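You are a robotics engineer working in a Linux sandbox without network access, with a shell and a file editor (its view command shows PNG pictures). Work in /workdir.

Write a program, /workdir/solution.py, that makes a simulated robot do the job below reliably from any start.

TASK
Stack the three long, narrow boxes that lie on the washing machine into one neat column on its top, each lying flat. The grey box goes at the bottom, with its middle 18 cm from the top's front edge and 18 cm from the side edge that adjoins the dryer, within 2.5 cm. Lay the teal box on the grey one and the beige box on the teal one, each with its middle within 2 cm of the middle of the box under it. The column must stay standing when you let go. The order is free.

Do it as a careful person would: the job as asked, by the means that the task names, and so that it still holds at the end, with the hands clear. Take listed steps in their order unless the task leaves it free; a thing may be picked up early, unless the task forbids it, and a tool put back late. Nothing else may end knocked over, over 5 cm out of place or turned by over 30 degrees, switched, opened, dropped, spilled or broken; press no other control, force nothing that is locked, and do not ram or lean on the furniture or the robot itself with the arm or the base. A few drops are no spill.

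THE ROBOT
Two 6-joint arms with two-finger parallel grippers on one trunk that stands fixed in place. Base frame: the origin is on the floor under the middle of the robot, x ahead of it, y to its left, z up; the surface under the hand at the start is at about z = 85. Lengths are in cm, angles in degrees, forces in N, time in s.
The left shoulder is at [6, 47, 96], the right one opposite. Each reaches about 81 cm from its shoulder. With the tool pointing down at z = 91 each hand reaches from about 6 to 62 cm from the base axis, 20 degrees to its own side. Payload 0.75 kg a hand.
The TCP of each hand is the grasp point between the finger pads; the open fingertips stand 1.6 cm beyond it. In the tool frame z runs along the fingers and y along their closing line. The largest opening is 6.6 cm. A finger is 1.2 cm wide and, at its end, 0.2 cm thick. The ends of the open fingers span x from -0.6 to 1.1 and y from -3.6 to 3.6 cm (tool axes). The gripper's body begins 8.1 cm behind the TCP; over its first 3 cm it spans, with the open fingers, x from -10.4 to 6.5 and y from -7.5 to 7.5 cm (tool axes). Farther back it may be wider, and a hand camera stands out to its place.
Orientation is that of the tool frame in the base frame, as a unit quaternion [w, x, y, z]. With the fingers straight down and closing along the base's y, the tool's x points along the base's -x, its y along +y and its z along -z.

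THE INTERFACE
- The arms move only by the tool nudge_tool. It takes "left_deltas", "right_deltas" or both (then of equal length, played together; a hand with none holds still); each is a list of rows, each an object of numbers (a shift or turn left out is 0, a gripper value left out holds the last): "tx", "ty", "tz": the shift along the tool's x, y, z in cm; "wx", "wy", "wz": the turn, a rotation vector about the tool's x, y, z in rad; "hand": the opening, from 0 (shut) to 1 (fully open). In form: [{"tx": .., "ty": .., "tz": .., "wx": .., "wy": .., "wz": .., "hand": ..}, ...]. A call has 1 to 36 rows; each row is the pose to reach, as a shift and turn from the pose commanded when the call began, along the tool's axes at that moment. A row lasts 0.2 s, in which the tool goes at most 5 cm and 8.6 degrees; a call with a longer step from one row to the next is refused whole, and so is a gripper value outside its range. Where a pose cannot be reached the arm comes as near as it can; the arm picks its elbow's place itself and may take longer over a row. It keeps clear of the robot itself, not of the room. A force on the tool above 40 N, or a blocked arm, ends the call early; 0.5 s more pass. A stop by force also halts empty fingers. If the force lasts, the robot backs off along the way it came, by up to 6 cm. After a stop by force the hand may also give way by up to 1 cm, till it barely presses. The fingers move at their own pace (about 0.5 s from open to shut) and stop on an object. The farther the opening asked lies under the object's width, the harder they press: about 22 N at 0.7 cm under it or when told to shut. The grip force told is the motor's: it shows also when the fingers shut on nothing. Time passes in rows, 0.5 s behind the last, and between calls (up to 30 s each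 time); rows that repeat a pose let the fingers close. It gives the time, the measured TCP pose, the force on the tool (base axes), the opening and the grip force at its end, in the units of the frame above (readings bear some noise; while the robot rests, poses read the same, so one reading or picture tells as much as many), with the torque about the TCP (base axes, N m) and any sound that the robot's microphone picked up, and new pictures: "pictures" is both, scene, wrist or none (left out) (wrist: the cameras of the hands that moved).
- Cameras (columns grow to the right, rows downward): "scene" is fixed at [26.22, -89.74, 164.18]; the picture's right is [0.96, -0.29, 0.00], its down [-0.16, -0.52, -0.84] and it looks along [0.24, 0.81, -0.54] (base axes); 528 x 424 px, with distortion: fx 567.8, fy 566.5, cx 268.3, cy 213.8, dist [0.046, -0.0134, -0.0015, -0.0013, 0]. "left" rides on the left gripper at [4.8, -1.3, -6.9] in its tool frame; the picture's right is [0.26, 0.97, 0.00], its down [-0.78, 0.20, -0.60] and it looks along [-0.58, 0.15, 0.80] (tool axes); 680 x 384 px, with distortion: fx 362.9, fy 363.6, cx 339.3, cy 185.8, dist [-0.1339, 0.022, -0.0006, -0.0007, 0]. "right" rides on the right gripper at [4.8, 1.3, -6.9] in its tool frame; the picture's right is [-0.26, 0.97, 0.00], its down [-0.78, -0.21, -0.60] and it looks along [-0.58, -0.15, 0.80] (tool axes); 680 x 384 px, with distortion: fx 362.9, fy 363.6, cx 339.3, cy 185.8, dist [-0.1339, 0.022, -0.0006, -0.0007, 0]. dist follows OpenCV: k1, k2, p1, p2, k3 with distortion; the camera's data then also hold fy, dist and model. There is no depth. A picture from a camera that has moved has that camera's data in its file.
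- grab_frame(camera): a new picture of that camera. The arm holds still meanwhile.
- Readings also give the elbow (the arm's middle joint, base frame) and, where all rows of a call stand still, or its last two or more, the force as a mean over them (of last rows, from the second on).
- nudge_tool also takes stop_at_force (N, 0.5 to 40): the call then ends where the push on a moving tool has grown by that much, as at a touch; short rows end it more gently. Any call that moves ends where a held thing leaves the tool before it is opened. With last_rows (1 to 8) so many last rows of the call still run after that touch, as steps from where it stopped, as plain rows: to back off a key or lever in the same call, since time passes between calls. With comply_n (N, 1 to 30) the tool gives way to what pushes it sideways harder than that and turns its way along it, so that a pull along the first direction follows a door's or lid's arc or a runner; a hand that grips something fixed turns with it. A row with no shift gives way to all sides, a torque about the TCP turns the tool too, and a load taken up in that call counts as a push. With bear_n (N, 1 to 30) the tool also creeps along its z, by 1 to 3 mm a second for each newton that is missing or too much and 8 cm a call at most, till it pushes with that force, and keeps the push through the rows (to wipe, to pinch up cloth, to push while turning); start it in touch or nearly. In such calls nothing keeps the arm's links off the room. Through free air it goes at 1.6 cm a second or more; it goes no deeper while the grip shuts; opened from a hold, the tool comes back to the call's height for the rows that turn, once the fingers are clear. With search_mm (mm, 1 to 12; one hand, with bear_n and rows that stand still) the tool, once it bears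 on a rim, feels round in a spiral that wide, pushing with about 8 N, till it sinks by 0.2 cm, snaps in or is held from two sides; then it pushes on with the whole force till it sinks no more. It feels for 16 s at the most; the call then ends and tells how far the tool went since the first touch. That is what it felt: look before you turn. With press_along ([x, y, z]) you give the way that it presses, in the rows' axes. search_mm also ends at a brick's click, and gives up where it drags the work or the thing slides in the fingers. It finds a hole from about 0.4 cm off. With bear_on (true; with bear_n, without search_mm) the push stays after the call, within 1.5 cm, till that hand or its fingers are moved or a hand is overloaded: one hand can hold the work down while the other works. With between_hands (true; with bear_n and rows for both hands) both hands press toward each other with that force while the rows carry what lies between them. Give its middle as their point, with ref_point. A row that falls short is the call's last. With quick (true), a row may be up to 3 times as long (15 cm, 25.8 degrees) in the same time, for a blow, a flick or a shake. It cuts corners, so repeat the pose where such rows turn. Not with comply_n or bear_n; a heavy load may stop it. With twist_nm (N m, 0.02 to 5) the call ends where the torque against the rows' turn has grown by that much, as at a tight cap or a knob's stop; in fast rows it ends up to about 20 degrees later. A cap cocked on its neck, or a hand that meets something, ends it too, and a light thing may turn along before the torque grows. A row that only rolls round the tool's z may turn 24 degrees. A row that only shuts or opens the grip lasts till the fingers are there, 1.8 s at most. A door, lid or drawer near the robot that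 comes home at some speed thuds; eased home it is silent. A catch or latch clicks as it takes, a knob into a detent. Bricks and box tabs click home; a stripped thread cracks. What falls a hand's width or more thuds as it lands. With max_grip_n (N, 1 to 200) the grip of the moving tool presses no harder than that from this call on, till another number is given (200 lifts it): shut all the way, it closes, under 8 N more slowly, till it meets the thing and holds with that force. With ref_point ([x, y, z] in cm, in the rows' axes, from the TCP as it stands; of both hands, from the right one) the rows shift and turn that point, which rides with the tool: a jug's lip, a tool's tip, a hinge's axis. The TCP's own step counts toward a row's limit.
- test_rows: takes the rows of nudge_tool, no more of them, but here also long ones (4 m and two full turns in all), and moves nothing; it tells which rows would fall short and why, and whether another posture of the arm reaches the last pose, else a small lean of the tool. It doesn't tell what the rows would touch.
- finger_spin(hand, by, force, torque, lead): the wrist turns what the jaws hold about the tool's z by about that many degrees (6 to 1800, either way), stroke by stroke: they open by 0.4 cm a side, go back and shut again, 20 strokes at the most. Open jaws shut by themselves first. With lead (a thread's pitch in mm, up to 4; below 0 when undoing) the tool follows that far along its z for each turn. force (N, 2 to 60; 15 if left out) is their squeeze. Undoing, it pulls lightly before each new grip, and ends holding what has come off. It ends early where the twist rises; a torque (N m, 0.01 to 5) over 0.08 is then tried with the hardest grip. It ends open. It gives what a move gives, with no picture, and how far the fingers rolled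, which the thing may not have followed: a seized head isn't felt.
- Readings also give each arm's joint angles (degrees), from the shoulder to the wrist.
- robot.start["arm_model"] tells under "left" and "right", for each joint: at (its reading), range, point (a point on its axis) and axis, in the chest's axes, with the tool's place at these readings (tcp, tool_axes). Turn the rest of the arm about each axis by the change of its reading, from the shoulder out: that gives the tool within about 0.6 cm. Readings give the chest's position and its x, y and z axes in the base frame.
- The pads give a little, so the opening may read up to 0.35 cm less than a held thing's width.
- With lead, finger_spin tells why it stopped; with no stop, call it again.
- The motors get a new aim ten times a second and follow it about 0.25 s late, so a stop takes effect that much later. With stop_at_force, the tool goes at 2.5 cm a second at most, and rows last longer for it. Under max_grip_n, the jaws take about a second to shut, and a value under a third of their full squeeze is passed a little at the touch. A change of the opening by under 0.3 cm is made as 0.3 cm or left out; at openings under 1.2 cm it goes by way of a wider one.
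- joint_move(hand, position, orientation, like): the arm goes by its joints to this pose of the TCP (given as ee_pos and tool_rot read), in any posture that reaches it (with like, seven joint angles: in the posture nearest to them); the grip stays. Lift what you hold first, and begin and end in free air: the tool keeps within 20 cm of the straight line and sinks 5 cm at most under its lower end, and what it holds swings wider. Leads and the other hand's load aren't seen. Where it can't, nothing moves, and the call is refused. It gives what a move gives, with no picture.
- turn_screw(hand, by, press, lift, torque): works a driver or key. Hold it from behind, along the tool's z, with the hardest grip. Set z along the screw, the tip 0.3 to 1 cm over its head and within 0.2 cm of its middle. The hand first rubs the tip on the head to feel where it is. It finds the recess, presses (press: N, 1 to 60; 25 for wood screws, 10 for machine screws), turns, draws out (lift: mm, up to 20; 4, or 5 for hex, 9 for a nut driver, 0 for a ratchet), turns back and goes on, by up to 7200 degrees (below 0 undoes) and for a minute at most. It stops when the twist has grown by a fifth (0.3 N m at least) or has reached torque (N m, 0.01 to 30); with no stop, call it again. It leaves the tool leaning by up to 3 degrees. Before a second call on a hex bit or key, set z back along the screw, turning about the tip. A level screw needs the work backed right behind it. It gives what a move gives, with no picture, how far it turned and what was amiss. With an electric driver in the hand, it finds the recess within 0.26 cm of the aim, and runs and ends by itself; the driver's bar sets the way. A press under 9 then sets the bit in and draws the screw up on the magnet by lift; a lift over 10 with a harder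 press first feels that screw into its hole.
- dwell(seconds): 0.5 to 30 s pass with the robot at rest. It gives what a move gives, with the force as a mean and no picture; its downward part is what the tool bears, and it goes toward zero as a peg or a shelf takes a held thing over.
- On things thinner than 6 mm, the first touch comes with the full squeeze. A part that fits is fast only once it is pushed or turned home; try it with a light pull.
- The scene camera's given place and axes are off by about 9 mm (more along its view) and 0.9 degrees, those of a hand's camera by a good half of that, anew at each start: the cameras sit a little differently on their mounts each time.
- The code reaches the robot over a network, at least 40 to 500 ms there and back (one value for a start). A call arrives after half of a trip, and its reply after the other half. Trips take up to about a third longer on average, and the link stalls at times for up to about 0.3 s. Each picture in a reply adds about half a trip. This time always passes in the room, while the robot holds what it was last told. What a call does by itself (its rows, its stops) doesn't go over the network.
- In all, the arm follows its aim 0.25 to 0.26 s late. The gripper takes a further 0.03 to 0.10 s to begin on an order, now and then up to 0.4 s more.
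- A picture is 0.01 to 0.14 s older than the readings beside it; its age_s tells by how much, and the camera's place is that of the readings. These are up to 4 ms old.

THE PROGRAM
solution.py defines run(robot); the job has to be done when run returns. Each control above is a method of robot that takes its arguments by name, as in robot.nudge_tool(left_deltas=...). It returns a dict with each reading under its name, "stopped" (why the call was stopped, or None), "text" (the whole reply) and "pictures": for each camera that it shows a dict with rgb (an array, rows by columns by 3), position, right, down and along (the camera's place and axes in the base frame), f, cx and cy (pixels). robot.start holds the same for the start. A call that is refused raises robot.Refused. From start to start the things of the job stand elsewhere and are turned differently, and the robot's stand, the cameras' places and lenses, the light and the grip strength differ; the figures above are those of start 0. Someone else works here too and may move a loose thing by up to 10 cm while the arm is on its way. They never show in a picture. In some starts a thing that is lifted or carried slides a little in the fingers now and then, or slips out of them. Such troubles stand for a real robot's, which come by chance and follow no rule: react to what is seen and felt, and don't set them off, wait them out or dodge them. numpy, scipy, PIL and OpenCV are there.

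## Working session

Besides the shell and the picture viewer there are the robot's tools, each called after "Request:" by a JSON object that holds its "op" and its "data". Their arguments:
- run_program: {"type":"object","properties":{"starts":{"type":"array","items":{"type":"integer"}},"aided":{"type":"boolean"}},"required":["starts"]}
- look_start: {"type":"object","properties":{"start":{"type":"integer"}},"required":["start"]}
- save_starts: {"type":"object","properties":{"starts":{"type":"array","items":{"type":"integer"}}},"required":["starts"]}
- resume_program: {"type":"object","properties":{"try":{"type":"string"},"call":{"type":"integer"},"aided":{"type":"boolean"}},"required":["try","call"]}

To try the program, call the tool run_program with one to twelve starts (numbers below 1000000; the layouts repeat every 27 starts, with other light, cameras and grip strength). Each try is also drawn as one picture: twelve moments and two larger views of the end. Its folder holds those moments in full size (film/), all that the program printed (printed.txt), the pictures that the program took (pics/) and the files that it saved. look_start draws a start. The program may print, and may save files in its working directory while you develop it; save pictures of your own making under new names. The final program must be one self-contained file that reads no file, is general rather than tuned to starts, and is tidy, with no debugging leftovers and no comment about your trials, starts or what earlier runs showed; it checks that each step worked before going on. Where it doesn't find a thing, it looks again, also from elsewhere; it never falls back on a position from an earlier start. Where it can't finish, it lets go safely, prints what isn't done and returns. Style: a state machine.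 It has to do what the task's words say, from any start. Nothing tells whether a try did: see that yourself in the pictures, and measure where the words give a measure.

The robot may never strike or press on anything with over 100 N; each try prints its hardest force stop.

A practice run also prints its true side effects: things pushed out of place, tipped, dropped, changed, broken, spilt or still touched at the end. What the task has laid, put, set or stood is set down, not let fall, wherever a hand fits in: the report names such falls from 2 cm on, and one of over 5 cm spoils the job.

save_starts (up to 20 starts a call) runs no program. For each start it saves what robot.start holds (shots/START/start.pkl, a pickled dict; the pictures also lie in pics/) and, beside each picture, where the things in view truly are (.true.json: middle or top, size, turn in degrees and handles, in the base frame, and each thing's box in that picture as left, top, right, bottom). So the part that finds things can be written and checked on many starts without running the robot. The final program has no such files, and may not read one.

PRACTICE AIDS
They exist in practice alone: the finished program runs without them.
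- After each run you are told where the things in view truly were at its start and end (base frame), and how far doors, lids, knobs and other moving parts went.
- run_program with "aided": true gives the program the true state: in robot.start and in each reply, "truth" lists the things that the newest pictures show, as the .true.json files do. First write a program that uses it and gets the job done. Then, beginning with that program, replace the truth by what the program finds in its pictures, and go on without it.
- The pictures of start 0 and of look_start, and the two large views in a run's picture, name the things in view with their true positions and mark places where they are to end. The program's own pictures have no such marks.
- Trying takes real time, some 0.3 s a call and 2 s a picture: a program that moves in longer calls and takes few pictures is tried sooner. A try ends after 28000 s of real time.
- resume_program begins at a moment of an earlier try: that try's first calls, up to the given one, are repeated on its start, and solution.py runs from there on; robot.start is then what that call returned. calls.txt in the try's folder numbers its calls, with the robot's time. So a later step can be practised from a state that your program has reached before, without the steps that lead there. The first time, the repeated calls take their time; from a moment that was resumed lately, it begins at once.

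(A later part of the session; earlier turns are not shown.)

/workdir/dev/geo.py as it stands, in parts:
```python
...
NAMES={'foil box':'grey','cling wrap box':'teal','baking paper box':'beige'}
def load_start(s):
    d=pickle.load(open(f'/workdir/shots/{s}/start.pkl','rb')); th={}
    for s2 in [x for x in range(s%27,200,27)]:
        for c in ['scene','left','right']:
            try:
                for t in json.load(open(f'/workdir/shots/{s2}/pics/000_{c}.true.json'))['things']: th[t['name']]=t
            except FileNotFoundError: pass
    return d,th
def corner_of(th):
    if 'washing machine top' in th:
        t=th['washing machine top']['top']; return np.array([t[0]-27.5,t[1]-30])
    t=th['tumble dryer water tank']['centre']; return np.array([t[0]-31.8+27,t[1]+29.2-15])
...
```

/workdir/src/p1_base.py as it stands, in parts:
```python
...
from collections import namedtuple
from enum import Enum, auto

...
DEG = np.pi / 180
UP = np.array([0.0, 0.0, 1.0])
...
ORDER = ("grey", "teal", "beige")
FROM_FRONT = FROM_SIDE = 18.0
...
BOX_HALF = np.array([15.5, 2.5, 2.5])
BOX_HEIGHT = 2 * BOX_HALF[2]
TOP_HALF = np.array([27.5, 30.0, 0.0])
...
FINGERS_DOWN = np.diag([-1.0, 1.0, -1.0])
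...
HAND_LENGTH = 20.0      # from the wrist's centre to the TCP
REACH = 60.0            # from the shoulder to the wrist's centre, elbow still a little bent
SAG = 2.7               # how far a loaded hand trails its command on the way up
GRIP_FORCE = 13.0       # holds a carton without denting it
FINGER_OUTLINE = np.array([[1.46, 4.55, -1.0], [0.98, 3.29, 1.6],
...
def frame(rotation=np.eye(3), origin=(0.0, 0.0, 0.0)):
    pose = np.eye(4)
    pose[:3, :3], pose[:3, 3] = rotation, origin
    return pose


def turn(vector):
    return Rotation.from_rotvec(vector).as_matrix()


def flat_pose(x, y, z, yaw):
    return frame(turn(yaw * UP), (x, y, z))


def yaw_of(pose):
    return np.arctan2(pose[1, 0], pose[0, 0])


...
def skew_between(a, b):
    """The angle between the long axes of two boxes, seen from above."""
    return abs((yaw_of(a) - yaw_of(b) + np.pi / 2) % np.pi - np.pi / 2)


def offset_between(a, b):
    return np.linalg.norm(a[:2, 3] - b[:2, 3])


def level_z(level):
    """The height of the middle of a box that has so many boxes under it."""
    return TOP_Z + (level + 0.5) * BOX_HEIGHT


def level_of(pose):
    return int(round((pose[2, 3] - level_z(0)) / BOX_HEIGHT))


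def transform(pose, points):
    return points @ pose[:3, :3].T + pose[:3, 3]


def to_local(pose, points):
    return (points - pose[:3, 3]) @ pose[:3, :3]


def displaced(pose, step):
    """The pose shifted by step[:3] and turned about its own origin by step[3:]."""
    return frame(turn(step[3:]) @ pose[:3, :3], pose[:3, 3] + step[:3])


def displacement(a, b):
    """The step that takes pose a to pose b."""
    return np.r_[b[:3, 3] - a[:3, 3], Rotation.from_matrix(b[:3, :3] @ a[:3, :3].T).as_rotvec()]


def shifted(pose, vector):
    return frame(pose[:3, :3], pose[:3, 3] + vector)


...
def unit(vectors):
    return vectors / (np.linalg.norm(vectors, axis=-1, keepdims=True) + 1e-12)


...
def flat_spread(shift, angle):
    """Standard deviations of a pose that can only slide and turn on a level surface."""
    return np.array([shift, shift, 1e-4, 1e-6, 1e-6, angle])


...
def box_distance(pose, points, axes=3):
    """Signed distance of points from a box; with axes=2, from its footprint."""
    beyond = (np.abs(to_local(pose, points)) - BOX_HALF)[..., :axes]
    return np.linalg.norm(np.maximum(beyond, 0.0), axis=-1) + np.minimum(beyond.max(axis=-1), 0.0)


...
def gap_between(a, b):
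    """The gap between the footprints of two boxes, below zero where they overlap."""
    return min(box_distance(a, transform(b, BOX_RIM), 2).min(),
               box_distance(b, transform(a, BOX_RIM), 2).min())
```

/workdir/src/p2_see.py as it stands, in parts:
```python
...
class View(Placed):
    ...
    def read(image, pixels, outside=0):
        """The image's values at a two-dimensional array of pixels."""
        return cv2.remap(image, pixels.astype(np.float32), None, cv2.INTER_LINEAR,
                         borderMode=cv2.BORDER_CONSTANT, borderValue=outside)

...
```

View /workdir/m_scene0.png

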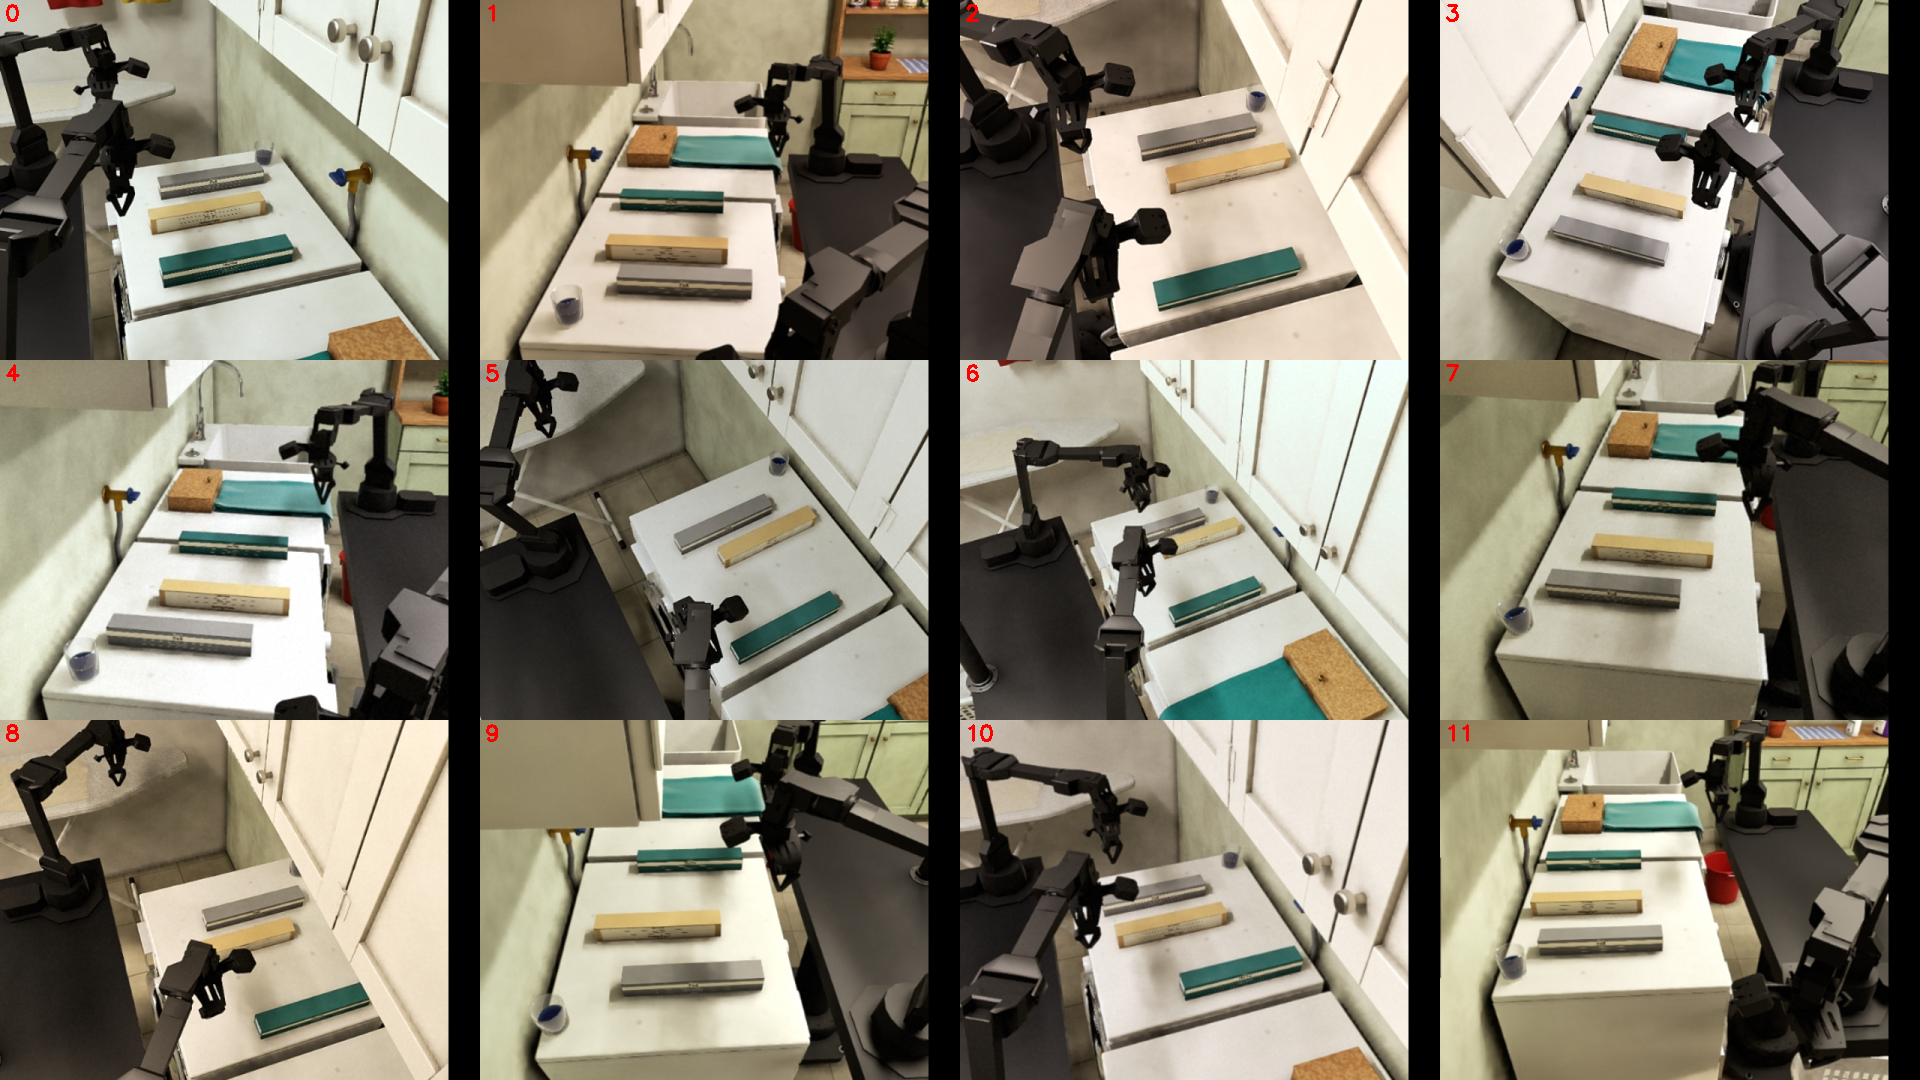

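```bash
cd /workdir; cat > src/p4_plan.py <<'E'
# --------------------------------------------------------------------------- planning

Move = namedtuple("Move", "hand name source target grasp lifted ease")


def grasp_pose(offset, pitch):
    """The tool's pose in the frame of a box that it grips so far before its middle."""
    headroom = 6.4 * np.cos(pitch) - 5.4 * np.sin(pitch)    # of the hand's camera over the TCP
    camera_over_box = offset < 10
    depth = np.clip(headroom - 1.2, 1.2, 2.2) if camera_over_box else 2.0
    return frame(turn([0.0, -pitch, 0.0]) @ FINGERS_DOWN, (-offset, 0.0, BOX_HALF[2] - depth))


# Grasps in order of preference.  A box hangs level only when it is held at its middle.
LIFTING = np.array([grasp_pose(offset, pitch * DEG)
                    for offset, pitch in ((0, 25), (0, 29), (0, 33), (0, 15), (0.8, 33), (0, 0))])
DRAGGING = np.array([grasp_pose(offset, pitch * DEG) for offset, pitch in
                     ((7, 25), (10.5, 25), (10.5, 35), (13, 35), (13, 45), (13, 52), (4, 25), (-8, 15),
                      (13, 10), (-13, 15))])
HAND_POINTS = np.array([[x, side * y, z] for side in (-1, 1) for x, y, z in (
    (0.3, 3.6, 1.6), (1.4, 4.7, -1.0), (-1.0, 4.7, -1.0), (1.5, 6.0, -4.0), (-1.5, 6.0, -4.0),
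    (2.0, 7.4, -7.0), (-2.0, 7.4, -7.0), (3.0, 7.5, -8.1), (3.0, 4.5, -8.1), (3.0, 7.5, -11.0),
    (5.4, 1.3, -6.4), (6.5, 2.0, -8.1), (-10.4, 2.0, -8.1), (4.0, 3.0, -15.0), (5.0, 3.0, -20.0))])
AMPLE = 3.0             # ease beyond this counts for nothing


def spare_reach(shoulder, tools, lift=0.0):
    wrists = tools[..., :3, 3] - HAND_LENGTH * tools[..., :3, 2]
    return REACH - np.linalg.norm(wrists + lift * UP - shoulder, axis=-1)


def within_reach(shoulder, tool):
    """The pose, drawn back as far as it must be: along the box's lane, then toward the shoulder."""
    heading = unit(np.cross(tool[:3, 1], UP))
    for _ in range(50):
        if spare_reach(shoulder, tool) >= 0:
            return tool
        tool = shifted(tool, -0.2 * heading)
    wrist = transform(tool, -HAND_LENGTH * UP)
    return shifted(tool, min(spare_reach(shoulder, tool), 0.0) * unit(wrist - shoulder))


def line(start, end):
    """Poses from start to end, each a calm step from the one before."""
    step = displacement(start, end)
    count = int(np.ceil(max(np.linalg.norm(step[:3]) / 2.5, np.linalg.norm(step[3:]) / (5 * DEG), 1)))
    return [displaced(start, step * k / count) for k in range(1, count + 1)]


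def route(shoulder, start, end, height):
    """Poses that go up to the height, across and down."""
    corners = [start, *(shifted(pose, max(height - pose[2, 3], 0.0) * UP) for pose in (start, end)), end]
    return [within_reach(shoulder, pose) for a, b in zip(corners, corners[1:]) for pose in line(a, b)]


def carry_route(shoulder, start, end, hold, others):
    """The lowest route on which the held box (at `hold` in the tool frame) clears the others."""
    lowest = max(level_of(start @ hold), level_of(end @ hold))
    for level in range(lowest, len(ORDER)):
        height = level_z(level) + (end - end @ hold)[2, 3] + SAG + CLEARANCE
        path = route(shoulder, start, end, height)
        if all(gap_between(tool @ hold, other) > (1.5 if level_of(other) == level else 6.5)
               for other in others if level_of(other) >= level for tool in path):
            break
    return path


class Planner:
    """Chooses the next move.  The `ease` of a move is its least margin; below zero it can't be made."""

    def __init__(self, shoulders, top, boxes):
        self.shoulders, self.top, self.boxes = shoulders, top, boxes
        self.goal = transform(top, np.array([FROM_FRONT, FROM_SIDE, BOX_HALF[2]]) - TOP_HALF)

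    def column_yaw(self):
        """The least turn of the column with which the arm nearest to the last box reaches its top."""
        last = self.boxes[ORDER[-1]][:3, 3]
        shoulder = min(self.shoulders.values(), key=lambda point: np.linalg.norm(point - last))

        def merit(yaw):
            place = flat_pose(*self.goal[:2], level_z(len(ORDER) - 1), yaw)
            return min(spare_reach(shoulder, place @ LIFTING, CLEARANCE).max(), 2.0) - 0.05 * abs(yaw / DEG)

        return max(yaw_of(self.top) + np.arange(-16, 17, 4) * DEG, key=merit)

    def column(self, built):
        """The places of all boxes in the finished column, given the number already there."""
        places = [self.boxes[name] for name in ORDER[:built]]
        places = places or [frame(turn(self.column_yaw() * UP), self.goal)]
        while len(places) < len(ORDER):
            places.append(shifted(places[-1], BOX_HEIGHT * UP))
        return places

    def eases(self, pose, grasps, others, lift):
        """The ease of each hand with each grasp on a box at this pose."""
        tools = pose @ grasps
        points = HAND_POINTS @ tools[:, :3, :3].transpose(0, 2, 1) + tools[:, None, :3, 3]
        room = np.full(len(grasps), np.inf)
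        for other in others:
            room = np.minimum(room, box_distance(other, points).min(axis=1) - 0.2)
        reach = np.array([spare_reach(shoulder, tools, lift) for shoulder in self.shoulders.values()])
        return np.minimum(np.minimum(reach, 2 * room), AMPLE)

    def move(self, name, source, target, others, lifted=True):
        """The easiest way to take a box from the source to the target among the other boxes."""
        grasps = LIFTING if lifted else DRAGGING
        taking, leaving = self.eases(source, grasps, others, SAG + 0.8), self.eases(target, grasps, others, CLEARANCE)
        eases = np.minimum(taking, leaving)
        for other in others:
            if other[2, 3] > source[2, 3] + 1.0:
                eases = np.minimum(eases, 2 * gap_between(source, other))
            if level_of(other) >= level_of(target):
                eases = np.minimum(eases, 2 * gap_between(target, other) - 2.0)
        merits = eases + 0.01 * (taking + leaving) - 0.1 * np.arange(len(grasps)) * (eases > 0.8)
        hand, grasp = np.unravel_index(merits.argmax(), merits.shape)
        return Move(list(self.shoulders)[hand], name, source, target, grasps[grasp], lifted, eases[hand, grasp])

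    def final_move(self, name, source, column):
        """The move that would put a box on the column when its turn has come."""
        level = ORDER.index(name)
        others = column[:level] + [self.boxes[later] for later in ORDER[level + 1:]]
        return self.move(name, source, column[level], others)

    def spare_places(self, source):
        """Places on the top to put a box down, each with whether the box must be lifted there."""
        across = np.arange(5.0 - TOP_HALF[1], TOP_HALF[1] - 4.9, 2.0)
        for x, y, yaw in product(np.array([10.0, 14.0, 18.0]) - TOP_HALF[0], across, (0, -12, 12, -24, 24)):
            yield self.top @ flat_pose(x, y, BOX_HALF[2], yaw * DEG), True
        for distance in np.arange(4.0, 30.0, 2.0) if level_of(source) == 0 else ():
            place = shifted(source, -distance * source[:3, 0])
            if (np.abs(to_local(self.top, place[:3, 3])[:2]) < TOP_HALF[:2] - [10.0, 2.0]).all():
                yield place, False

    def side_move(self, name, column, least):
        """The move to a spare place that best prepares a box's final move, if that gains `least` ease."""
        source = self.boxes[name]
        others = [pose for other, pose in self.boxes.items() if other != name]
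        best, best_merit = None, -np.inf
        for place, lifted in self.spare_places(source):
            room = min(gap_between(place, other) for other in others + column[:1])
            if room < (2.5 if lifted else 1.0):
                continue
            move = self.move(name, source, place, others, lifted)
            if move.ease < 0:
                continue
            later = self.final_move(name, place, column).ease
            merit = (later + 3.0 * (later >= 0.5) + 0.4 * move.ease + 0.2 * min(room, 7.0) - 0.5 * (not lifted)
                     - 0.02 * offset_between(source, place) - skew_between(place, column[0]))
            if later >= least and merit > best_merit:
                best, best_merit = move, merit
        return best

    def next_move(self, built):
        """The next move toward the column, of which so many boxes are in place; None if there is none."""
        column = self.column(built)
        name, *later = ORDER[built:]
        final = self.final_move(name, self.boxes[name], column)
        if final.ease >= 0:
            after = later and self.final_move(later[0], self.boxes[later[0]], column)
            if after and after.ease < 0.5:
                return self.side_move(after.name, column, after.ease + 1.0) or final
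            return final
        move = self.side_move(name, column, min(final.ease + 1.0, 0.0))
        for other in reversed(later):
            pose = self.boxes[other]
            if not move and min(gap_between(pose, self.boxes[name]), gap_between(pose, column[0])) < 4.0:
                move = self.side_move(other, column, -np.inf)
        return move


E
sed -i 's/^from enum import Enum, auto/from enum import Enum, auto\nfrom itertools import product/; s/^GRIP_FORCE = 13.0 /CLEARANCE = 2.5         # of a carried box over what it passes\nGRIP_FORCE = 13.0 /' src/p1_base.py
cat > dev/t2.py <<'E'
import sys,time
exec(open('../src/p1_base.py').read()); exec(open('../src/p4_plan.py').read())
from geo import NAMES, corner_of, load_start
SH={'left':np.array([6,47,96.]),'right':np.array([6,-47,96.])}
def layout(s):
    d,th=load_start(s); c=corner_of(th)
    return flat_pose(*(c+[27.5,30]),85,0),{NAMES[n]:flat_pose(*th[n]['centre'],th[n]['yaw']*DEG) for n in NAMES}
def sim(top,boxes,rng=None):
    boxes=dict(boxes); built=0; out=[]
    while built<3 and len(out)<10:
        P=Planner(SH,top,boxes); m=P.next_move(built)
        if m is None: out.append('STUCK'); return False,out
        pitch=np.degrees(np.arcsin(m.grasp[0,2]))
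        final=m.name==ORDER[built] and np.allclose(m.target,P.column(built)[built])
        out.append(f"{m.hand[0]}:{m.name[0]}{'' if m.lifted else '~'}{'' if final else '>(%.0f,%.0f)'%tuple(m.target[:2,3])}{'y%.0f'%(yaw_of(m.target)/DEG) if not final or built==0 else ''}[p{pitch:.0f} o{-m.grasp[0,3]:.0f} e{m.ease:.1f}]")
        boxes[m.name]=m.target if rng is None else displaced(m.target,rng.normal(size=6)*flat_spread(0.4,1*DEG)); built+=final
    return built==3,out
if __name__=='__main__':
    for s in range(27):
        top,boxes=layout(s); t=time.time(); ok,out=sim(top,boxes)
        print(s,ok,Planner(SH,top,boxes).goal[:2].round(0),[tuple(int(round(v)) for v in boxes[n][:2,3]) for n in ORDER],'%.1fs'%(time.time()-t),'\n    ',' '.join(out))
E
cd dev; python3 t2.py
```

```text
0 True [45.  3.] [(55, 27), (50, -8), (50, 12)] 0.1s 
     l:gy0[p33 o-0 e2.2] l:b>(45,16)y0[p33 o-0 e2.2] r:t[p33 o1 e0.5] l:b[p33 o-0 e3.0]
1 True [45. -2.] [(49, 22), (57, -15), (55, 10)] 0.0s 
     l:gy-16[p29 o-0 e3.0] r:t[p33 o-0 e1.6] l:b[p33 o1 e2.1]
2 True [45.  8.] [(56, 34), (52, -5), (60, 22)] 0.1s 
     r:t>(37,-5)y0[p29 o-0 e3.0] l:gy0[p25 o-0 e3.0] l:t[p33 o1 e3.0] l:b[p29 o-0 e3.0]
3 True [45.  8.] [(56, 34), (60, -5), (54, 19)] 0.1s 
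     r:t~>(38,-5)y0[p25 o10 e3.0] l:gy0[p25 o-0 e3.0] l:t[p33 o1 e2.7] l:b[p25 o-0 e1.6]
4 True [45.  8.] [(58, 34), (51, -7), (50, 19)] 0.1s 
     r:t>(37,-5)y0[p25 o-0 e3.0] l:gy0[p25 o-0 e3.0] l:t[p33 o1 e3.0] l:b[p25 o-0 e1.0]
5 True [50.  8.] [(56, 32), (54, -4), (65, 22)] 0.1s 
     r:t>(42,-3)y0[p33 o1 e2.5] l:gy0[p25 o-0 e3.0] l:t[p33 o1 e2.9] l:b[p29 o-0 e3.0]
6 True [45.  8.] [(51, 32), (52, -6), (61, 22)] 0.1s 
     r:t>(37,-5)y0[p25 o-0 e3.0] l:gy0[p25 o-0 e3.0] l:t[p33 o1 e3.0] l:b[p29 o-0 e3.0]
7 True [45.  8.] [(60, 32), (53, -4), (53, 18)] 0.2s 
     r:t>(37,-5)y0[p33 o1 e2.7] l:gy0[p25 o-0 e3.0] l:b>(45,21)y0[p25 o-0 e3.0] l:t[p33 o1 e3.0] l:b[p29 o-0 e3.0]
8 True [45. -2.] [(59, 22), (62, -14), (51, 12)] 0.0s 
     l:gy-16[p29 o-0 e3.0] r:t[p33 o-0 e1.6] l:b[p33 o1 e2.1]
9 True [45.  8.] [(50, 35), (50, -7), (58, 19)] 0.1s 
     r:t>(37,-5)y0[p25 o-0 e3.0] l:gy0[p25 o-0 e3.0] l:t[p33 o1 e3.0] l:b[p25 o-0 e1.4]
10 True [45. -2.] [(48, 23), (62, -13), (50, 9)] 0.0s 
     l:gy-16[p25 o-0 e1.6] r:t[p33 o-0 e1.6] l:b[p29 o-0 e0.7]
11 False [50.  3.] [(63, 30), (67, -12), (68, 13)] 0.2s 
     l:gy-8[p25 o-0 e2.9] STUCK
12 True [45.  3.] [(52, 29), (63, -9), (57, 18)] 0.2s 
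     l:gy0[p25 o-0 e3.0] r:t~>(59,-9)y0[p25 o10 e3.0] r:t[p33 o1 e0.5] l:b[p33 o-0 e3.0]
13 True [45. -2.] [(60, 22), (58, -16), (56, 13)] 0.0s 
     l:gy-16[p33 o-0 e2.6] r:t[p33 o-0 e1.6] l:b[p33 o1 e2.1]
14 True [45.  3.] [(61, 29), (53, -8), (57, 18)] 0.0s 
     l:gy0[p25 o-0 e3.0] r:t[p33 o1 e0.5] l:b[p33 o-0 e3.0]
15 True [45.  8.] [(52, 34), (56, -6), (54, 16)] 0.2s 
     r:t>(37,-5)y0[p33 o1 e2.2] l:gy0[p33 o-0 e1.8] l:b>(45,21)y0[p33 o-0 e1.8] l:t[p33 o1 e3.0] l:b[p29 o-0 e3.0]
16 True [45.  8.] [(58, 32), (56, -3), (48, 16)] 0.2s 
     r:t~>(40,-3)y0[p25 o10 e3.0] l:gy0[p33 o-0 e2.2] l:b>(45,21)y0[p33 o-0 e2.2] l:t[p33 o-0 e3.0] l:b[p29 o-0 e3.0]
17 True [45.  3.] [(51, 26), (56, -10), (56, 18)] 0.0s 
     l:gy0[p33 o-0 e2.3] r:t[p33 o1 e0.5] l:b[p33 o-0 e3.0]
18 True [45.  8.] [(54, 31), (58, -3), (57, 23)] 0.1s 
     r:t~>(40,-3)y0[p25 o10 e3.0] l:gy0[p29 o-0 e1.6] l:t[p33 o-0 e3.0] l:b[p29 o-0 e3.0]
19 True [45. 13.] [(59, 36), (49, 0), (59, 26)] 0.0s 
     l:gy0[p25 o-0 e3.0] l:t[p33 o1 e2.0] l:b[p29 o-0 e3.0]
20 True [45.  8.] [(59, 33), (51, -5), (48, 20)] 0.1s 
     r:t>(37,-5)y0[p29 o-0 e3.0] l:gy0[p25 o-0 e3.0] l:t[p33 o1 e3.0] l:b[p29 o-0 e3.0]
21 True [45.  8.] [(52, 35), (54, -4), (49, 17)] 0.2s 
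     r:t>(37,-5)y0[p33 o1 e1.7] l:gy0[p0 o-0 e3.0] l:b>(45,21)y0[p0 o-0 e3.0] l:t[p33 o1 e3.0] l:b[p29 o-0 e3.0]
22 True [45.  3.] [(51, 27), (52, -10), (51, 14)] 0.0s 
     l:gy0[p25 o-0 e3.0] r:t[p33 o1 e0.5] l:b[p25 o-0 e1.6]
23 True [45.  8.] [(59, 32), (56, -4), (51, 17)] 0.2s 
     r:t~>(38,-4)y0[p25 o7 e3.0] l:gy0[p33 o-0 e2.2] l:b>(45,21)y0[p33 o-0 e2.2] l:t[p33 o-0 e3.0] l:b[p29 o-0 e3.0]
24 True [45.  8.] [(63, 33), (49, -5), (52, 18)] 0.2s 
     r:t>(37,-5)y0[p25 o-0 e3.0] l:gy0[p25 o-0 e3.0] l:b>(45,21)y0[p25 o-0 e3.0] l:t[p33 o1 e3.0] l:b[p29 o-0 e3.0]
25 True [45.  8.] [(50, 33), (49, -6), (63, 17)] 0.2s 
     r:t>(37,-5)y0[p25 o-0 e3.0] l:gy0[p25 o-0 e3.0] l:b>(45,21)y0[p33 o-0 e2.7] l:t[p33 o1 e3.0] l:b[p29 o-0 e3.0]
26 True [45.  8.] [(51, 34), (59, -6), (53, 17)] 0.2s 
     r:t>(37,-5)y0[p33 o1 e0.3] l:gy0[p0 o-0 e3.0] l:b>(45,21)y0[p33 o-0 e2.3] l:t[p33 o1 e3.0] l:b[p29 o-0 e3.0]
```

```bash
cd /workdir; python3 - <<'E'
s=open('src/p4_plan.py').read()
i=s.index('    def side_move(')
s=s[:i]+'''    def promise(self, name, place, column):
        """How good a place is for a box to wait: best if it can go on the column from there."""
        final = self.final_move(name, place, column).ease
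        if final >= 0:
            return 3 * AMPLE + final
        return self.eases(place, LIFTING, self.others(name), SAG).max() + 0.3 * final

    def side_move(self, name, column, gain):
        """The move to the most promising spare place, if that is better by `gain` than the present one."""
        source, others = self.boxes[name], self.others(name)
        least = self.promise(name, source, column) + gain
        best, best_merit = None, -np.inf
        for place, lifted in self.spare_places(source):
            room = min(gap_between(place, other) for other in others + column[:1])
            move = room >= (2.5 if lifted else 1.0) and self.move(name, source, place, others, lifted)
            if not move or move.ease < 0:
                continue
            promise = self.promise(name, place, column)
            merit = (promise + 0.4 * move.ease + 0.2 * min(room, 7.0) - 0.5 * (not lifted)
                     - 0.02 * offset_between(source, place) - skew_between(place, column[0]))
            if promise >= least and merit > best_merit:
                best, best_merit = move, merit
        return best

    def next_move(self, built):
        """The next move toward the column, of which so many boxes are in place; None if there is none."""
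        column = self.column(built)
        name, *later = ORDER[built:]
        final = self.final_move(name, self.boxes[name], column)
        if final.ease >= 0:
            shut_in = later and self.final_move(later[0], self.boxes[later[0]], column).ease < 0.5
            return shut_in and self.side_move(later[0], column, 1.0) or final
        move = self.side_move(name, column, 1.0)
        for other in reversed(later):
            pose = self.boxes[other]
            if not move and min(gap_between(pose, self.boxes[name]), gap_between(pose, column[0])) < 4.0:
                move = self.side_move(other, column, -np.inf)
        return move


'''
s=s.replace('''    def column_yaw(self):''','''    def others(self, name):
        return [pose for other, pose in self.boxes.items() if other != name]

    def column_yaw(self):''')
open('src/p4_plan.py','w').write(s)
E
cd dev; cat > t3.py <<'E'
from t2 import *
rng=np.random.default_rng(int(sys.argv[1]) if len(sys.argv)>1 else 0); bad=0; n=0; L=[]
for s in [11,26,1]:
    top,boxes=layout(s); print(s,sim(top,boxes))
for rep in range(8):
  for s in range(27):
    top,boxes=layout(s)
    while True:
        name=ORDER[rng.integers(3)]; a=rng.uniform(0,7); r=rng.uniform(3,10)
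        p=displaced(boxes[name],np.r_[r*np.cos(a),r*np.sin(a),0,0,0,rng.normal()*10*DEG*(rep%2)])
        inside=(np.abs(to_local(top,transform(p,BOX_RIM)))[:,:2]<TOP_HALF[:2]+1).all()
        if inside and all(gap_between(p,boxes[o])>1 for o in ORDER if o!=name): break
    boxes[name]=p; ok,out=sim(top,boxes,rng); n+=1; L.append(len(out))
    if not ok or len(out)>6: bad+=not ok; print(s,ok,Planner(SH,top,boxes).goal[:2].round(0),[(*[int(round(v)) for v in boxes[n][:2,3]],int(yaw_of(boxes[n])/DEG)) for n in ORDER],'\n    ',' '.join(out))
print(bad,n,np.bincount(L))
E
python3 t3.py
```

```text
11 (True, ['r:t~>(59,-12)y0[p25 o10 e3.0]', 'r:t>(42,-6)y-12[p33 o-0 e3.0]', 'l:gy-8[p25 o-0 e2.9]', 'l:b~>(64,13)y0[p25 o10 e3.0]', 'l:t[p33 o1 e2.3]', 'l:b[p33 o-0 e0.7]'])
26 (True, ['r:t>(37,-5)y0[p33 o1 e0.3]', 'l:gy0[p0 o-0 e3.0]', 'l:b>(45,21)y0[p33 o-0 e2.3]', 'l:t[p33 o1 e3.0]', 'l:b[p29 o-0 e3.0]'])
1 (True, ['l:gy-16[p29 o-0 e3.0]', 'r:t[p33 o-0 e1.6]', 'l:b[p33 o1 e2.1]'])
8 False [45. -2.] [(59, 22, 0), (65, -5, 0), (51, 12, 0)] 
     STUCK
17 False [45.  3.] [(51, 26, 0), (56, -10, 0), (49, 10, 0)] 
     l:gy0[p25 o-0 e0.1] r:t[p33 o1 e0.2] STUCK
7 False [45.  8.] [(60, 32, 0), (60, -3, -19), (53, 18, 0)] 
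     STUCK
11 True [50.  3.] [(63, 30, 0), (66, -8, -11), (68, 13, 0)] 
     r:t~>(50,-4)y-12[p45 o13 e3.0] r:t>(42,-6)y-12[p33 o1 e2.7] l:gy-8[p33 o-0 e3.0] l:b~>(64,13)y0[p25 o10 e3.0] l:b>(50,16)y-12[p33 o1 e0.9] l:t[p33 o-0 e2.7] l:b[p33 o1 e2.2]
14 True [45.  3.] [(61, 29, 0), (53, -8, 0), (59, 22, 0)] 
     l:b~>(55,22)y0[p52 o13 e0.1] l:b~>(50,22)y-0[p25 o10 e2.6] l:b~>(46,23)y1[p25 o7 e1.4] l:b>(45,16)y0[p33 o1 e1.1] l:gy0[p25 o-0 e3.0] r:t[p33 o1 e0.7] l:b[p33 o-0 e3.0]
4 False [45.  8.] [(67, 34, 0), (51, -7, 0), (50, 19, 0)] 
     r:t>(37,-5)y0[p25 o-0 e3.0] l:gy0[p25 o-0 e3.0] l:t[p33 o1 e3.0] STUCK
8 False [45. -2.] [(59, 22, 0), (65, -7, 0), (51, 12, 0)] 
     STUCK
22 False [45.  3.] [(51, 27, 0), (57, -3, 0), (51, 14, 0)] 
     STUCK
7 False [45.  8.] [(57, 27, 7), (53, -4, 0), (53, 18, 0)] 
     r:t>(37,-5)y0[p33 o1 e2.7] l:gy0[p29 o-0 e1.6] l:t[p33 o-0 e2.9] STUCK
15 False [45.  8.] [(52, 34, 0), (54, 3, 16), (54, 16, 0)] 
     l:b>(45,21)y0[p25 o-0 e3.0] STUCK
24 False [45.  8.] [(63, 33, 0), (58, 0, 0), (52, 18, 0)] 
     l:t~>(50,-0)y-0[p35 o10 e3.0] l:gy0[p15 o-0 e0.7] STUCK
11 True [50.  3.] [(63, 30, 0), (63, -6, 8), (68, 13, 0)] 
     r:t~>(44,-9)y9[p25 o10 e3.0] r:t>(42,-6)y-12[p25 o-0 e3.0] l:gy-8[p33 o-0 e2.9] l:b~>(64,13)y0[p25 o10 e2.5] l:b>(50,18)y-12[p33 o1 e1.4] l:t[p33 o1 e2.5] l:b[p33 o1 e2.7]
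9 216 [ 0  4  1 48 78 75  7  3]
```

```bash
cd /workdir; python3 - <<'E'
s=open('src/p4_plan.py').read()
i=s.index('class Planner:')
s=s[:i]+'''def without(boxes, name):
    return [pose for other, pose in boxes.items() if other != name]


class Planner:
    """Chooses the next move.  The `ease` of a move is its least margin of reach or room."""

    def __init__(self, shoulders, top, boxes, built):
        self.shoulders, self.top, self.boxes = shoulders, top, boxes
        self.waiting = ORDER[built:]
        self.column = [boxes[name] for name in ORDER[:built]] or [self.foot_of_column()]
        while len(self.column) < len(ORDER):
            self.column.append(shifted(self.column[-1], BOX_HEIGHT * UP))

    def foot_of_column(self):
        """The first box's place, turned just enough for the arm near the last box to reach the top."""
        goal, last = goal_on(self.top), self.boxes[ORDER[-1]][:3, 3]
        shoulder = min(self.shoulders.values(), key=lambda point: np.linalg.norm(point - last))

        def merit(place):
            lift = (len(ORDER) - 1) * BOX_HEIGHT + CLEARANCE
            return min(spare_reach(shoulder, place @ LIFTING, lift).max(), 2.0) - 3.0 * skew_between(place, goal)

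        return max((goal @ flat_pose(0, 0, 0, yaw * DEG) for yaw in range(-16, 17, 4)), key=merit)

    def eases(self, pose, grasps, others, lift):
        """The ease of each hand with each grasp on a box at this pose."""
        tools = pose @ grasps
        points = HAND_POINTS @ tools[:, :3, :3].transpose(0, 2, 1) + tools[:, None, :3, 3]
        room = np.min([box_distance(other, points).min(axis=1) for other in others], axis=0) - 0.2
        reach = np.array([spare_reach(shoulder, tools, lift) for shoulder in self.shoulders.values()])
        return np.minimum(np.minimum(reach, 2 * room), AMPLE)

    def move(self, name, source, target, others, lifted=True):
        """The easiest way to take a box from the source to the target among the other boxes."""
        grasps = LIFTING if lifted else DRAGGING
        taking = self.eases(source, grasps, others, SAG + 0.8)
        leaving = self.eases(target, grasps, others, CLEARANCE)
        eases = np.minimum(taking, leaving)
        for other in others:
            if other[2, 3] > source[2, 3] + 1.0:
                eases = np.minimum(eases, 2 * gap_between(source, other))
            if level_of(other) >= level_of(target):
                eases = np.minimum(eases, 2 * gap_between(target, other) - 1.5)
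        merits = eases + 0.01 * (taking + leaving) - 0.1 * np.arange(len(grasps)) * (eases > 0.8)
        hand, grasp = np.unravel_index(merits.argmax(), merits.shape)
        return Move(list(self.shoulders)[hand], name, source, target, grasps[grasp], lifted, eases[hand, grasp])

    def final_move(self, name, boxes):
        """The move that would put a box on the column when its turn has come."""
        level = ORDER.index(name)
        others = self.column[:level] + [boxes[later] for later in ORDER[level + 1:]]
        return self.move(name, boxes[name], self.column[level], others)

    def prospect(self, boxes):
        """How well the waiting boxes lie: best if each can go on the column, next best if it can be lifted."""
        total = 0.0
        for name in self.waiting:
            ease = self.final_move(name, boxes).ease
            if ease >= 0:
                total += 3 * AMPLE + ease
            else:
                total += self.eases(boxes[name], LIFTING, without(boxes, name), SAG).max() + 0.3 * ease
        return total

    def spare_places(self, source):
        """Places on the top to put a box down, each with whether the box must be lifted there."""
        across = np.arange(5.0 - TOP_HALF[1], TOP_HALF[1] - 4.9, 2.0)
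        for x, y, yaw in product(np.array([10.0, 14.0, 18.0]) - TOP_HALF[0], across, (0, -12, 12, -24, 24)):
            place = self.top @ flat_pose(x, y, BOX_HALF[2], yaw * DEG)
            if gap_between(place, self.column[0]) > 2.5:
                yield place, True
        for distance in np.arange(4.0, 30.0, 2.0) if level_of(source) == 0 else ():
            place = shifted(source, -distance * source[:3, 0])
            if (np.abs(to_local(self.top, place[:3, 3])[:2]) < TOP_HALF[:2] - [10.0, 2.0]).all():
                yield place, False

    def side_move(self, names):
        """The move of one of these boxes to a spare place that betters the prospect most, if any does."""
        least = self.prospect(self.boxes) + 1.0
        best, best_merit = None, -np.inf
        for name in names:
            source, others = self.boxes[name], without(self.boxes, name)
            for place, lifted in self.spare_places(source):
                move = self.move(name, source, place, others, lifted)
                if move.ease < 0:
                    continue
                prospect = self.prospect({**self.boxes, name: place})
                room = min(7.0, *(gap_between(place, other) for other in others + self.column[:1]))
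                merit = (prospect + min(move.ease, 2.0) + 0.2 * room - 0.5 * (not lifted)
                         - 0.02 * offset_between(source, place) - skew_between(place, self.column[0]))
                if prospect >= least and merit > best_merit:
                    best, best_merit = move, merit
        return best

    def next_move(self):
        """The next move toward the column, or None if there is none."""
        final, *later = (self.final_move(name, self.boxes) for name in self.waiting)
        if final.ease < 0.3:
            return self.side_move(self.waiting) or (final if final.ease > -1.5 else None)
        if later and later[0].ease < 2.0:
            return self.side_move([later[0].name]) or final
        return final


'''
s=s.replace('''def spare_reach(''','''def goal_on(top):
    return top @ frame(origin=np.array([FROM_FRONT, FROM_SIDE, BOX_HALF[2]]) - TOP_HALF)


def spare_reach(''',1)
open('src/p4_plan.py','w').write(s)
s=open('dev/t2.py').read()
s=s.replace("P=Planner(SH,top,boxes); m=P.next_move(built)","P=Planner(SH,top,boxes,built); m=P.next_move()").replace("P.column(built)[built]","P.column[built]").replace("Planner(SH,top,boxes).goal[:2]","goal_on(top)[:2,3]")
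open('dev/t2.py','w').write(s)
s=open('dev/t3.py').read().replace("Planner(SH,top,boxes).goal[:2]","goal_on(top)[:2,3]")
open('dev/t3.py','w').write(s)
E
cd dev; python3 t2.py; python3 t3.py
```

```text
0 True [45.  3.] [(55, 27), (50, -8), (50, 12)] 0.2s 
     r:t>(37,-8)y-12[p25 o-0 e3.0] l:gy0[p33 o-0 e2.2] l:b>(45,16)y0[p33 o-0 e2.2] l:t[p33 o1 e2.4] l:b[p33 o-0 e3.0]
1 True [45. -2.] [(49, 22), (57, -15), (55, 10)] 0.1s 
     l:gy-16[p29 o-0 e3.0] r:t[p33 o-0 e1.6] l:b[p33 o1 e2.1]
2 True [45.  8.] [(56, 34), (52, -5), (60, 22)] 0.1s 
     r:t>(37,-5)y0[p29 o-0 e3.0] l:gy0[p25 o-0 e3.0] l:t[p33 o1 e3.0] l:b[p29 o-0 e3.0]
3 True [45.  8.] [(56, 34), (60, -5), (54, 19)] 0.3s 
     r:t~>(38,-5)y0[p25 o10 e3.0] l:gy0[p25 o-0 e3.0] l:b>(45,21)y0[p25 o-0 e3.0] l:t[p33 o1 e2.7] l:b[p29 o-0 e3.0]
4 True [45.  8.] [(58, 34), (51, -7), (50, 19)] 0.3s 
     r:t>(37,-5)y0[p25 o-0 e3.0] l:gy0[p25 o-0 e3.0] l:b>(45,21)y0[p25 o-0 e3.0] l:t[p33 o1 e3.0] l:b[p29 o-0 e3.0]
5 True [50.  8.] [(56, 32), (54, -4), (65, 22)] 0.1s 
     r:t>(42,-3)y0[p33 o1 e2.5] l:gy0[p25 o-0 e3.0] l:t[p33 o1 e2.9] l:b[p29 o-0 e3.0]
6 True [45.  8.] [(51, 32), (52, -6), (61, 22)] 0.1s 
     r:t>(37,-5)y0[p25 o-0 e3.0] l:gy0[p25 o-0 e3.0] l:t[p33 o1 e3.0] l:b[p29 o-0 e3.0]
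7 True [45.  8.] [(60, 32), (53, -4), (53, 18)] 0.3s 
     r:t>(37,-5)y0[p33 o1 e2.7] l:gy0[p25 o-0 e3.0] l:b>(45,21)y0[p25 o-0 e3.0] l:t[p33 o1 e3.0] l:b[p29 o-0 e3.0]
8 True [45. -2.] [(59, 22), (62, -14), (51, 12)] 0.1s 
     l:gy-16[p29 o-0 e3.0] r:t[p33 o-0 e1.6] l:b[p33 o1 e2.1]
9 True [45.  8.] [(50, 35), (50, -7), (58, 19)] 0.3s 
     r:t>(37,-5)y0[p25 o-0 e3.0] l:gy0[p25 o-0 e3.0] l:b>(45,21)y0[p25 o-0 e3.0] l:t[p33 o1 e3.0] l:b[p29 o-0 e3.0]
10 True [45. -2.] [(48, 23), (62, -13), (50, 9)] 0.3s 
     r:t>(37,-9)y-24[p33 o1 e2.6] l:gy-16[p33 o-0 e2.6] l:b>(45,13)y-12[p25 o-0 e3.0] l:t[p33 o-0 e2.2] l:b[p33 o1 e2.1]
11 True [50.  3.] [(63, 30), (67, -12), (68, 13)] 0.5s 
     r:t~>(59,-12)y0[p25 o10 e3.0] r:t>(42,-6)y-12[p33 o-0 e3.0] l:gy-8[p25 o-0 e2.9] l:b~>(64,13)y0[p25 o10 e3.0] l:b>(50,18)y-12[p33 o1 e1.3] l:t[p33 o1 e2.3] l:b[p33 o1 e2.3]
12 True [45.  3.] [(52, 29), (63, -9), (57, 18)] 0.2s 
     r:t~>(59,-9)y0[p25 o10 e3.0] r:t>(37,-8)y-12[p33 o1 e2.7] l:gy0[p25 o-0 e3.0] l:t[p33 o1 e2.4] l:b[p33 o-0 e3.0]
13 True [45. -2.] [(60, 22), (58, -16), (56, 13)] 0.1s 
     l:gy-16[p33 o-0 e2.6] r:t[p33 o-0 e1.6] l:b[p33 o1 e2.1]
14 True [45.  3.] [(61, 29), (53, -8), (57, 18)] 0.1s 
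     r:t>(37,-8)y-12[p25 o-0 e3.0] l:gy0[p25 o-0 e3.0] l:t[p33 o1 e2.4] l:b[p33 o-0 e3.0]
15 True [45.  8.] [(52, 34), (56, -6), (54, 16)] 0.3s 
     r:t>(37,-5)y0[p33 o1 e2.2] l:gy0[p33 o-0 e1.8] l:b>(45,21)y0[p33 o-0 e1.8] l:t[p33 o1 e3.0] l:b[p29 o-0 e3.0]
16 True [45.  8.] [(58, 32), (56, -3), (48, 16)] 0.3s 
     r:t~>(40,-3)y0[p25 o10 e3.0] l:gy0[p33 o-0 e2.2] l:b>(45,21)y0[p33 o-0 e2.2] l:t[p33 o-0 e3.0] l:b[p29 o-0 e3.0]
17 True [45.  3.] [(51, 26), (56, -10), (56, 18)] 0.1s 
     r:t>(37,-8)y-12[p29 o-0 e3.0] l:gy0[p33 o-0 e2.3] l:t[p33 o1 e2.4] l:b[p33 o-0 e3.0]
18 True [45.  8.] [(54, 31), (58, -3), (57, 23)] 0.1s 
     r:t~>(40,-3)y0[p25 o10 e3.0] l:gy0[p29 o-0 e1.6] l:t[p33 o-0 e3.0] l:b[p29 o-0 e3.0]
19 True [45. 13.] [(59, 36), (49, 0), (59, 26)] 0.1s 
     l:t>(45,0)y0[p33 o1 e2.0] l:gy0[p25 o-0 e3.0] l:t[p29 o-0 e3.0] l:b[p29 o-0 e3.0]
20 True [45.  8.] [(59, 33), (51, -5), (48, 20)] 0.1s 
     r:t>(37,-5)y0[p29 o-0 e3.0] l:gy0[p25 o-0 e3.0] l:t[p33 o1 e3.0] l:b[p29 o-0 e3.0]
21 True [45.  8.] [(52, 35), (54, -4), (49, 17)] 0.3s 
     r:t>(37,-5)y0[p33 o1 e1.7] l:gy0[p0 o-0 e3.0] l:b>(45,21)y0[p0 o-0 e3.0] l:t[p33 o1 e3.0] l:b[p29 o-0 e3.0]
22 True [45.  3.] [(51, 27), (52, -10), (51, 14)] 0.3s 
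     r:t>(37,-8)y-12[p25 o-0 e3.0] l:gy0[p25 o-0 e3.0] l:b>(45,16)y0[p25 o-0 e3.0] l:t[p33 o1 e2.4] l:b[p33 o-0 e3.0]
23 True [45.  8.] [(59, 32), (56, -4), (51, 17)] 0.3s 
     r:t~>(38,-4)y0[p25 o7 e3.0] l:gy0[p33 o-0 e2.2] l:b>(45,21)y0[p33 o-0 e2.2] l:t[p33 o-0 e3.0] l:b[p29 o-0 e3.0]
24 True [45.  8.] [(63, 33), (49, -5), (52, 18)] 0.3s 
     r:t>(37,-5)y0[p25 o-0 e3.0] l:gy0[p25 o-0 e3.0] l:b>(45,21)y0[p25 o-0 e3.0] l:t[p33 o1 e3.0] l:b[p29 o-0 e3.0]
25 True [45.  8.] [(50, 33), (49, -6), (63, 17)] 0.3s 
     r:t>(37,-5)y0[p25 o-0 e3.0] l:gy0[p25 o-0 e3.0] l:b>(45,21)y0[p33 o-0 e2.7] l:t[p33 o1 e3.0] l:b[p29 o-0 e3.0]
26 True [45.  8.] [(51, 34), (59, -6), (53, 17)] 0.3s 
     r:t>(37,-5)y0[p33 o1 e0.3] l:gy0[p0 o-0 e3.0] l:b>(45,21)y0[p33 o-0 e2.3] l:t[p33 o1 e3.0] l:b[p29 o-0 e3.0]
11 (True, ['r:t~>(59,-12)y0[p25 o10 e3.0]', 'r:t>(42,-6)y-12[p33 o-0 e3.0]', 'l:gy-8[p25 o-0 e2.9]', 'l:b~>(64,13)y0[p25 o10 e3.0]', 'l:b>(50,18)y-12[p33 o1 e1.3]', 'l:t[p33 o1 e2.3]', 'l:b[p33 o1 e2.3]'])
26 (True, ['r:t>(37,-5)y0[p33 o1 e0.3]', 'l:gy0[p0 o-0 e3.0]', 'l:b>(45,21)y0[p33 o-0 e2.3]', 'l:t[p33 o1 e3.0]', 'l:b[p29 o-0 e3.0]'])
1 (True, ['l:gy-16[p29 o-0 e3.0]', 'r:t[p33 o-0 e1.6]', 'l:b[p33 o1 e2.1]'])
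12 True [45.  3.] [(52, 29, 0), (63, -9, 0), (58, 9, 0)] 
     l:b>(45,16)y0[p33 o1 e3.0] r:t~>(59,-9)y0[p25 o10 e3.0] r:t>(37,-8)y-12[p33 o1 e2.6] l:t>(37,40)y0[p33 o1 e1.7] l:gy0[p25 o-0 e3.0] l:t[p29 o-0 e3.0] l:b[p29 o-0 e3.0]
11 True [50.  3.] [(63, 30, 0), (70, -10, 2), (68, 13, 0)] 
     r:t~>(58,-10)y3[p35 o10 e3.0] r:t>(42,-6)y-12[p29 o-0 e3.0] l:t>(42,40)y0[p33 o1 e1.7] l:gy-8[p25 o-0 e2.9] l:b~>(62,13)y0[p25 o10 e3.0] l:t[p33 o-0 e3.0] l:b[p33 o1 e2.1]
11 True [50.  3.] [(63, 30, 0), (67, -12, 0), (62, 8, 7)] 
     r:t~>(59,-12)y0[p25 o10 e3.0] r:t>(42,-6)y-12[p29 o-0 e2.9] l:b~>(52,7)y7[p35 o10 e3.0] l:b>(50,16)y-12[p29 o-0 e3.0] l:t>(42,40)y0[p33 o1 e1.5] l:gy-8[p25 o-0 e2.9] l:t[p29 o-0 e2.9] l:b[p33 o1 e2.9]
11 True [50.  3.] [(63, 30, 0), (67, -12, 0), (66, 8, 0)] 
     r:t~>(59,-12)y0[p25 o10 e3.0] r:t>(42,-6)y-12[p29 o-0 e2.9] l:b~>(56,8)y0[p35 o10 e3.0] l:b>(50,16)y-12[p33 o-0 e3.0] l:t>(42,40)y0[p33 o1 e1.9] l:gy-8[p25 o-0 e2.9] l:t[p33 o-0 e3.0] l:b[p33 o1 e2.1]
11 True [50.  3.] [(66, 20, 0), (67, -12, 0), (68, 13, 0)] 
     l:b~>(62,13)y0[p35 o13 e0.0] r:t~>(59,-12)y0[p25 o10 e3.0] r:t>(42,-6)y-12[p33 o-0 e3.0] l:b~>(42,13)y0[p35 o13 e1.9] l:t>(42,36)y-12[p33 o1 e1.9] l:gy-8[p33 o1 e3.0] l:b>(42,18)y-12[p0 o-0 e2.7] l:t[p29 o-0 e3.0] l:b[p33 o1 e2.5]
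0 216 [  0   0   0  18  77 103  13   2   2   1]
```

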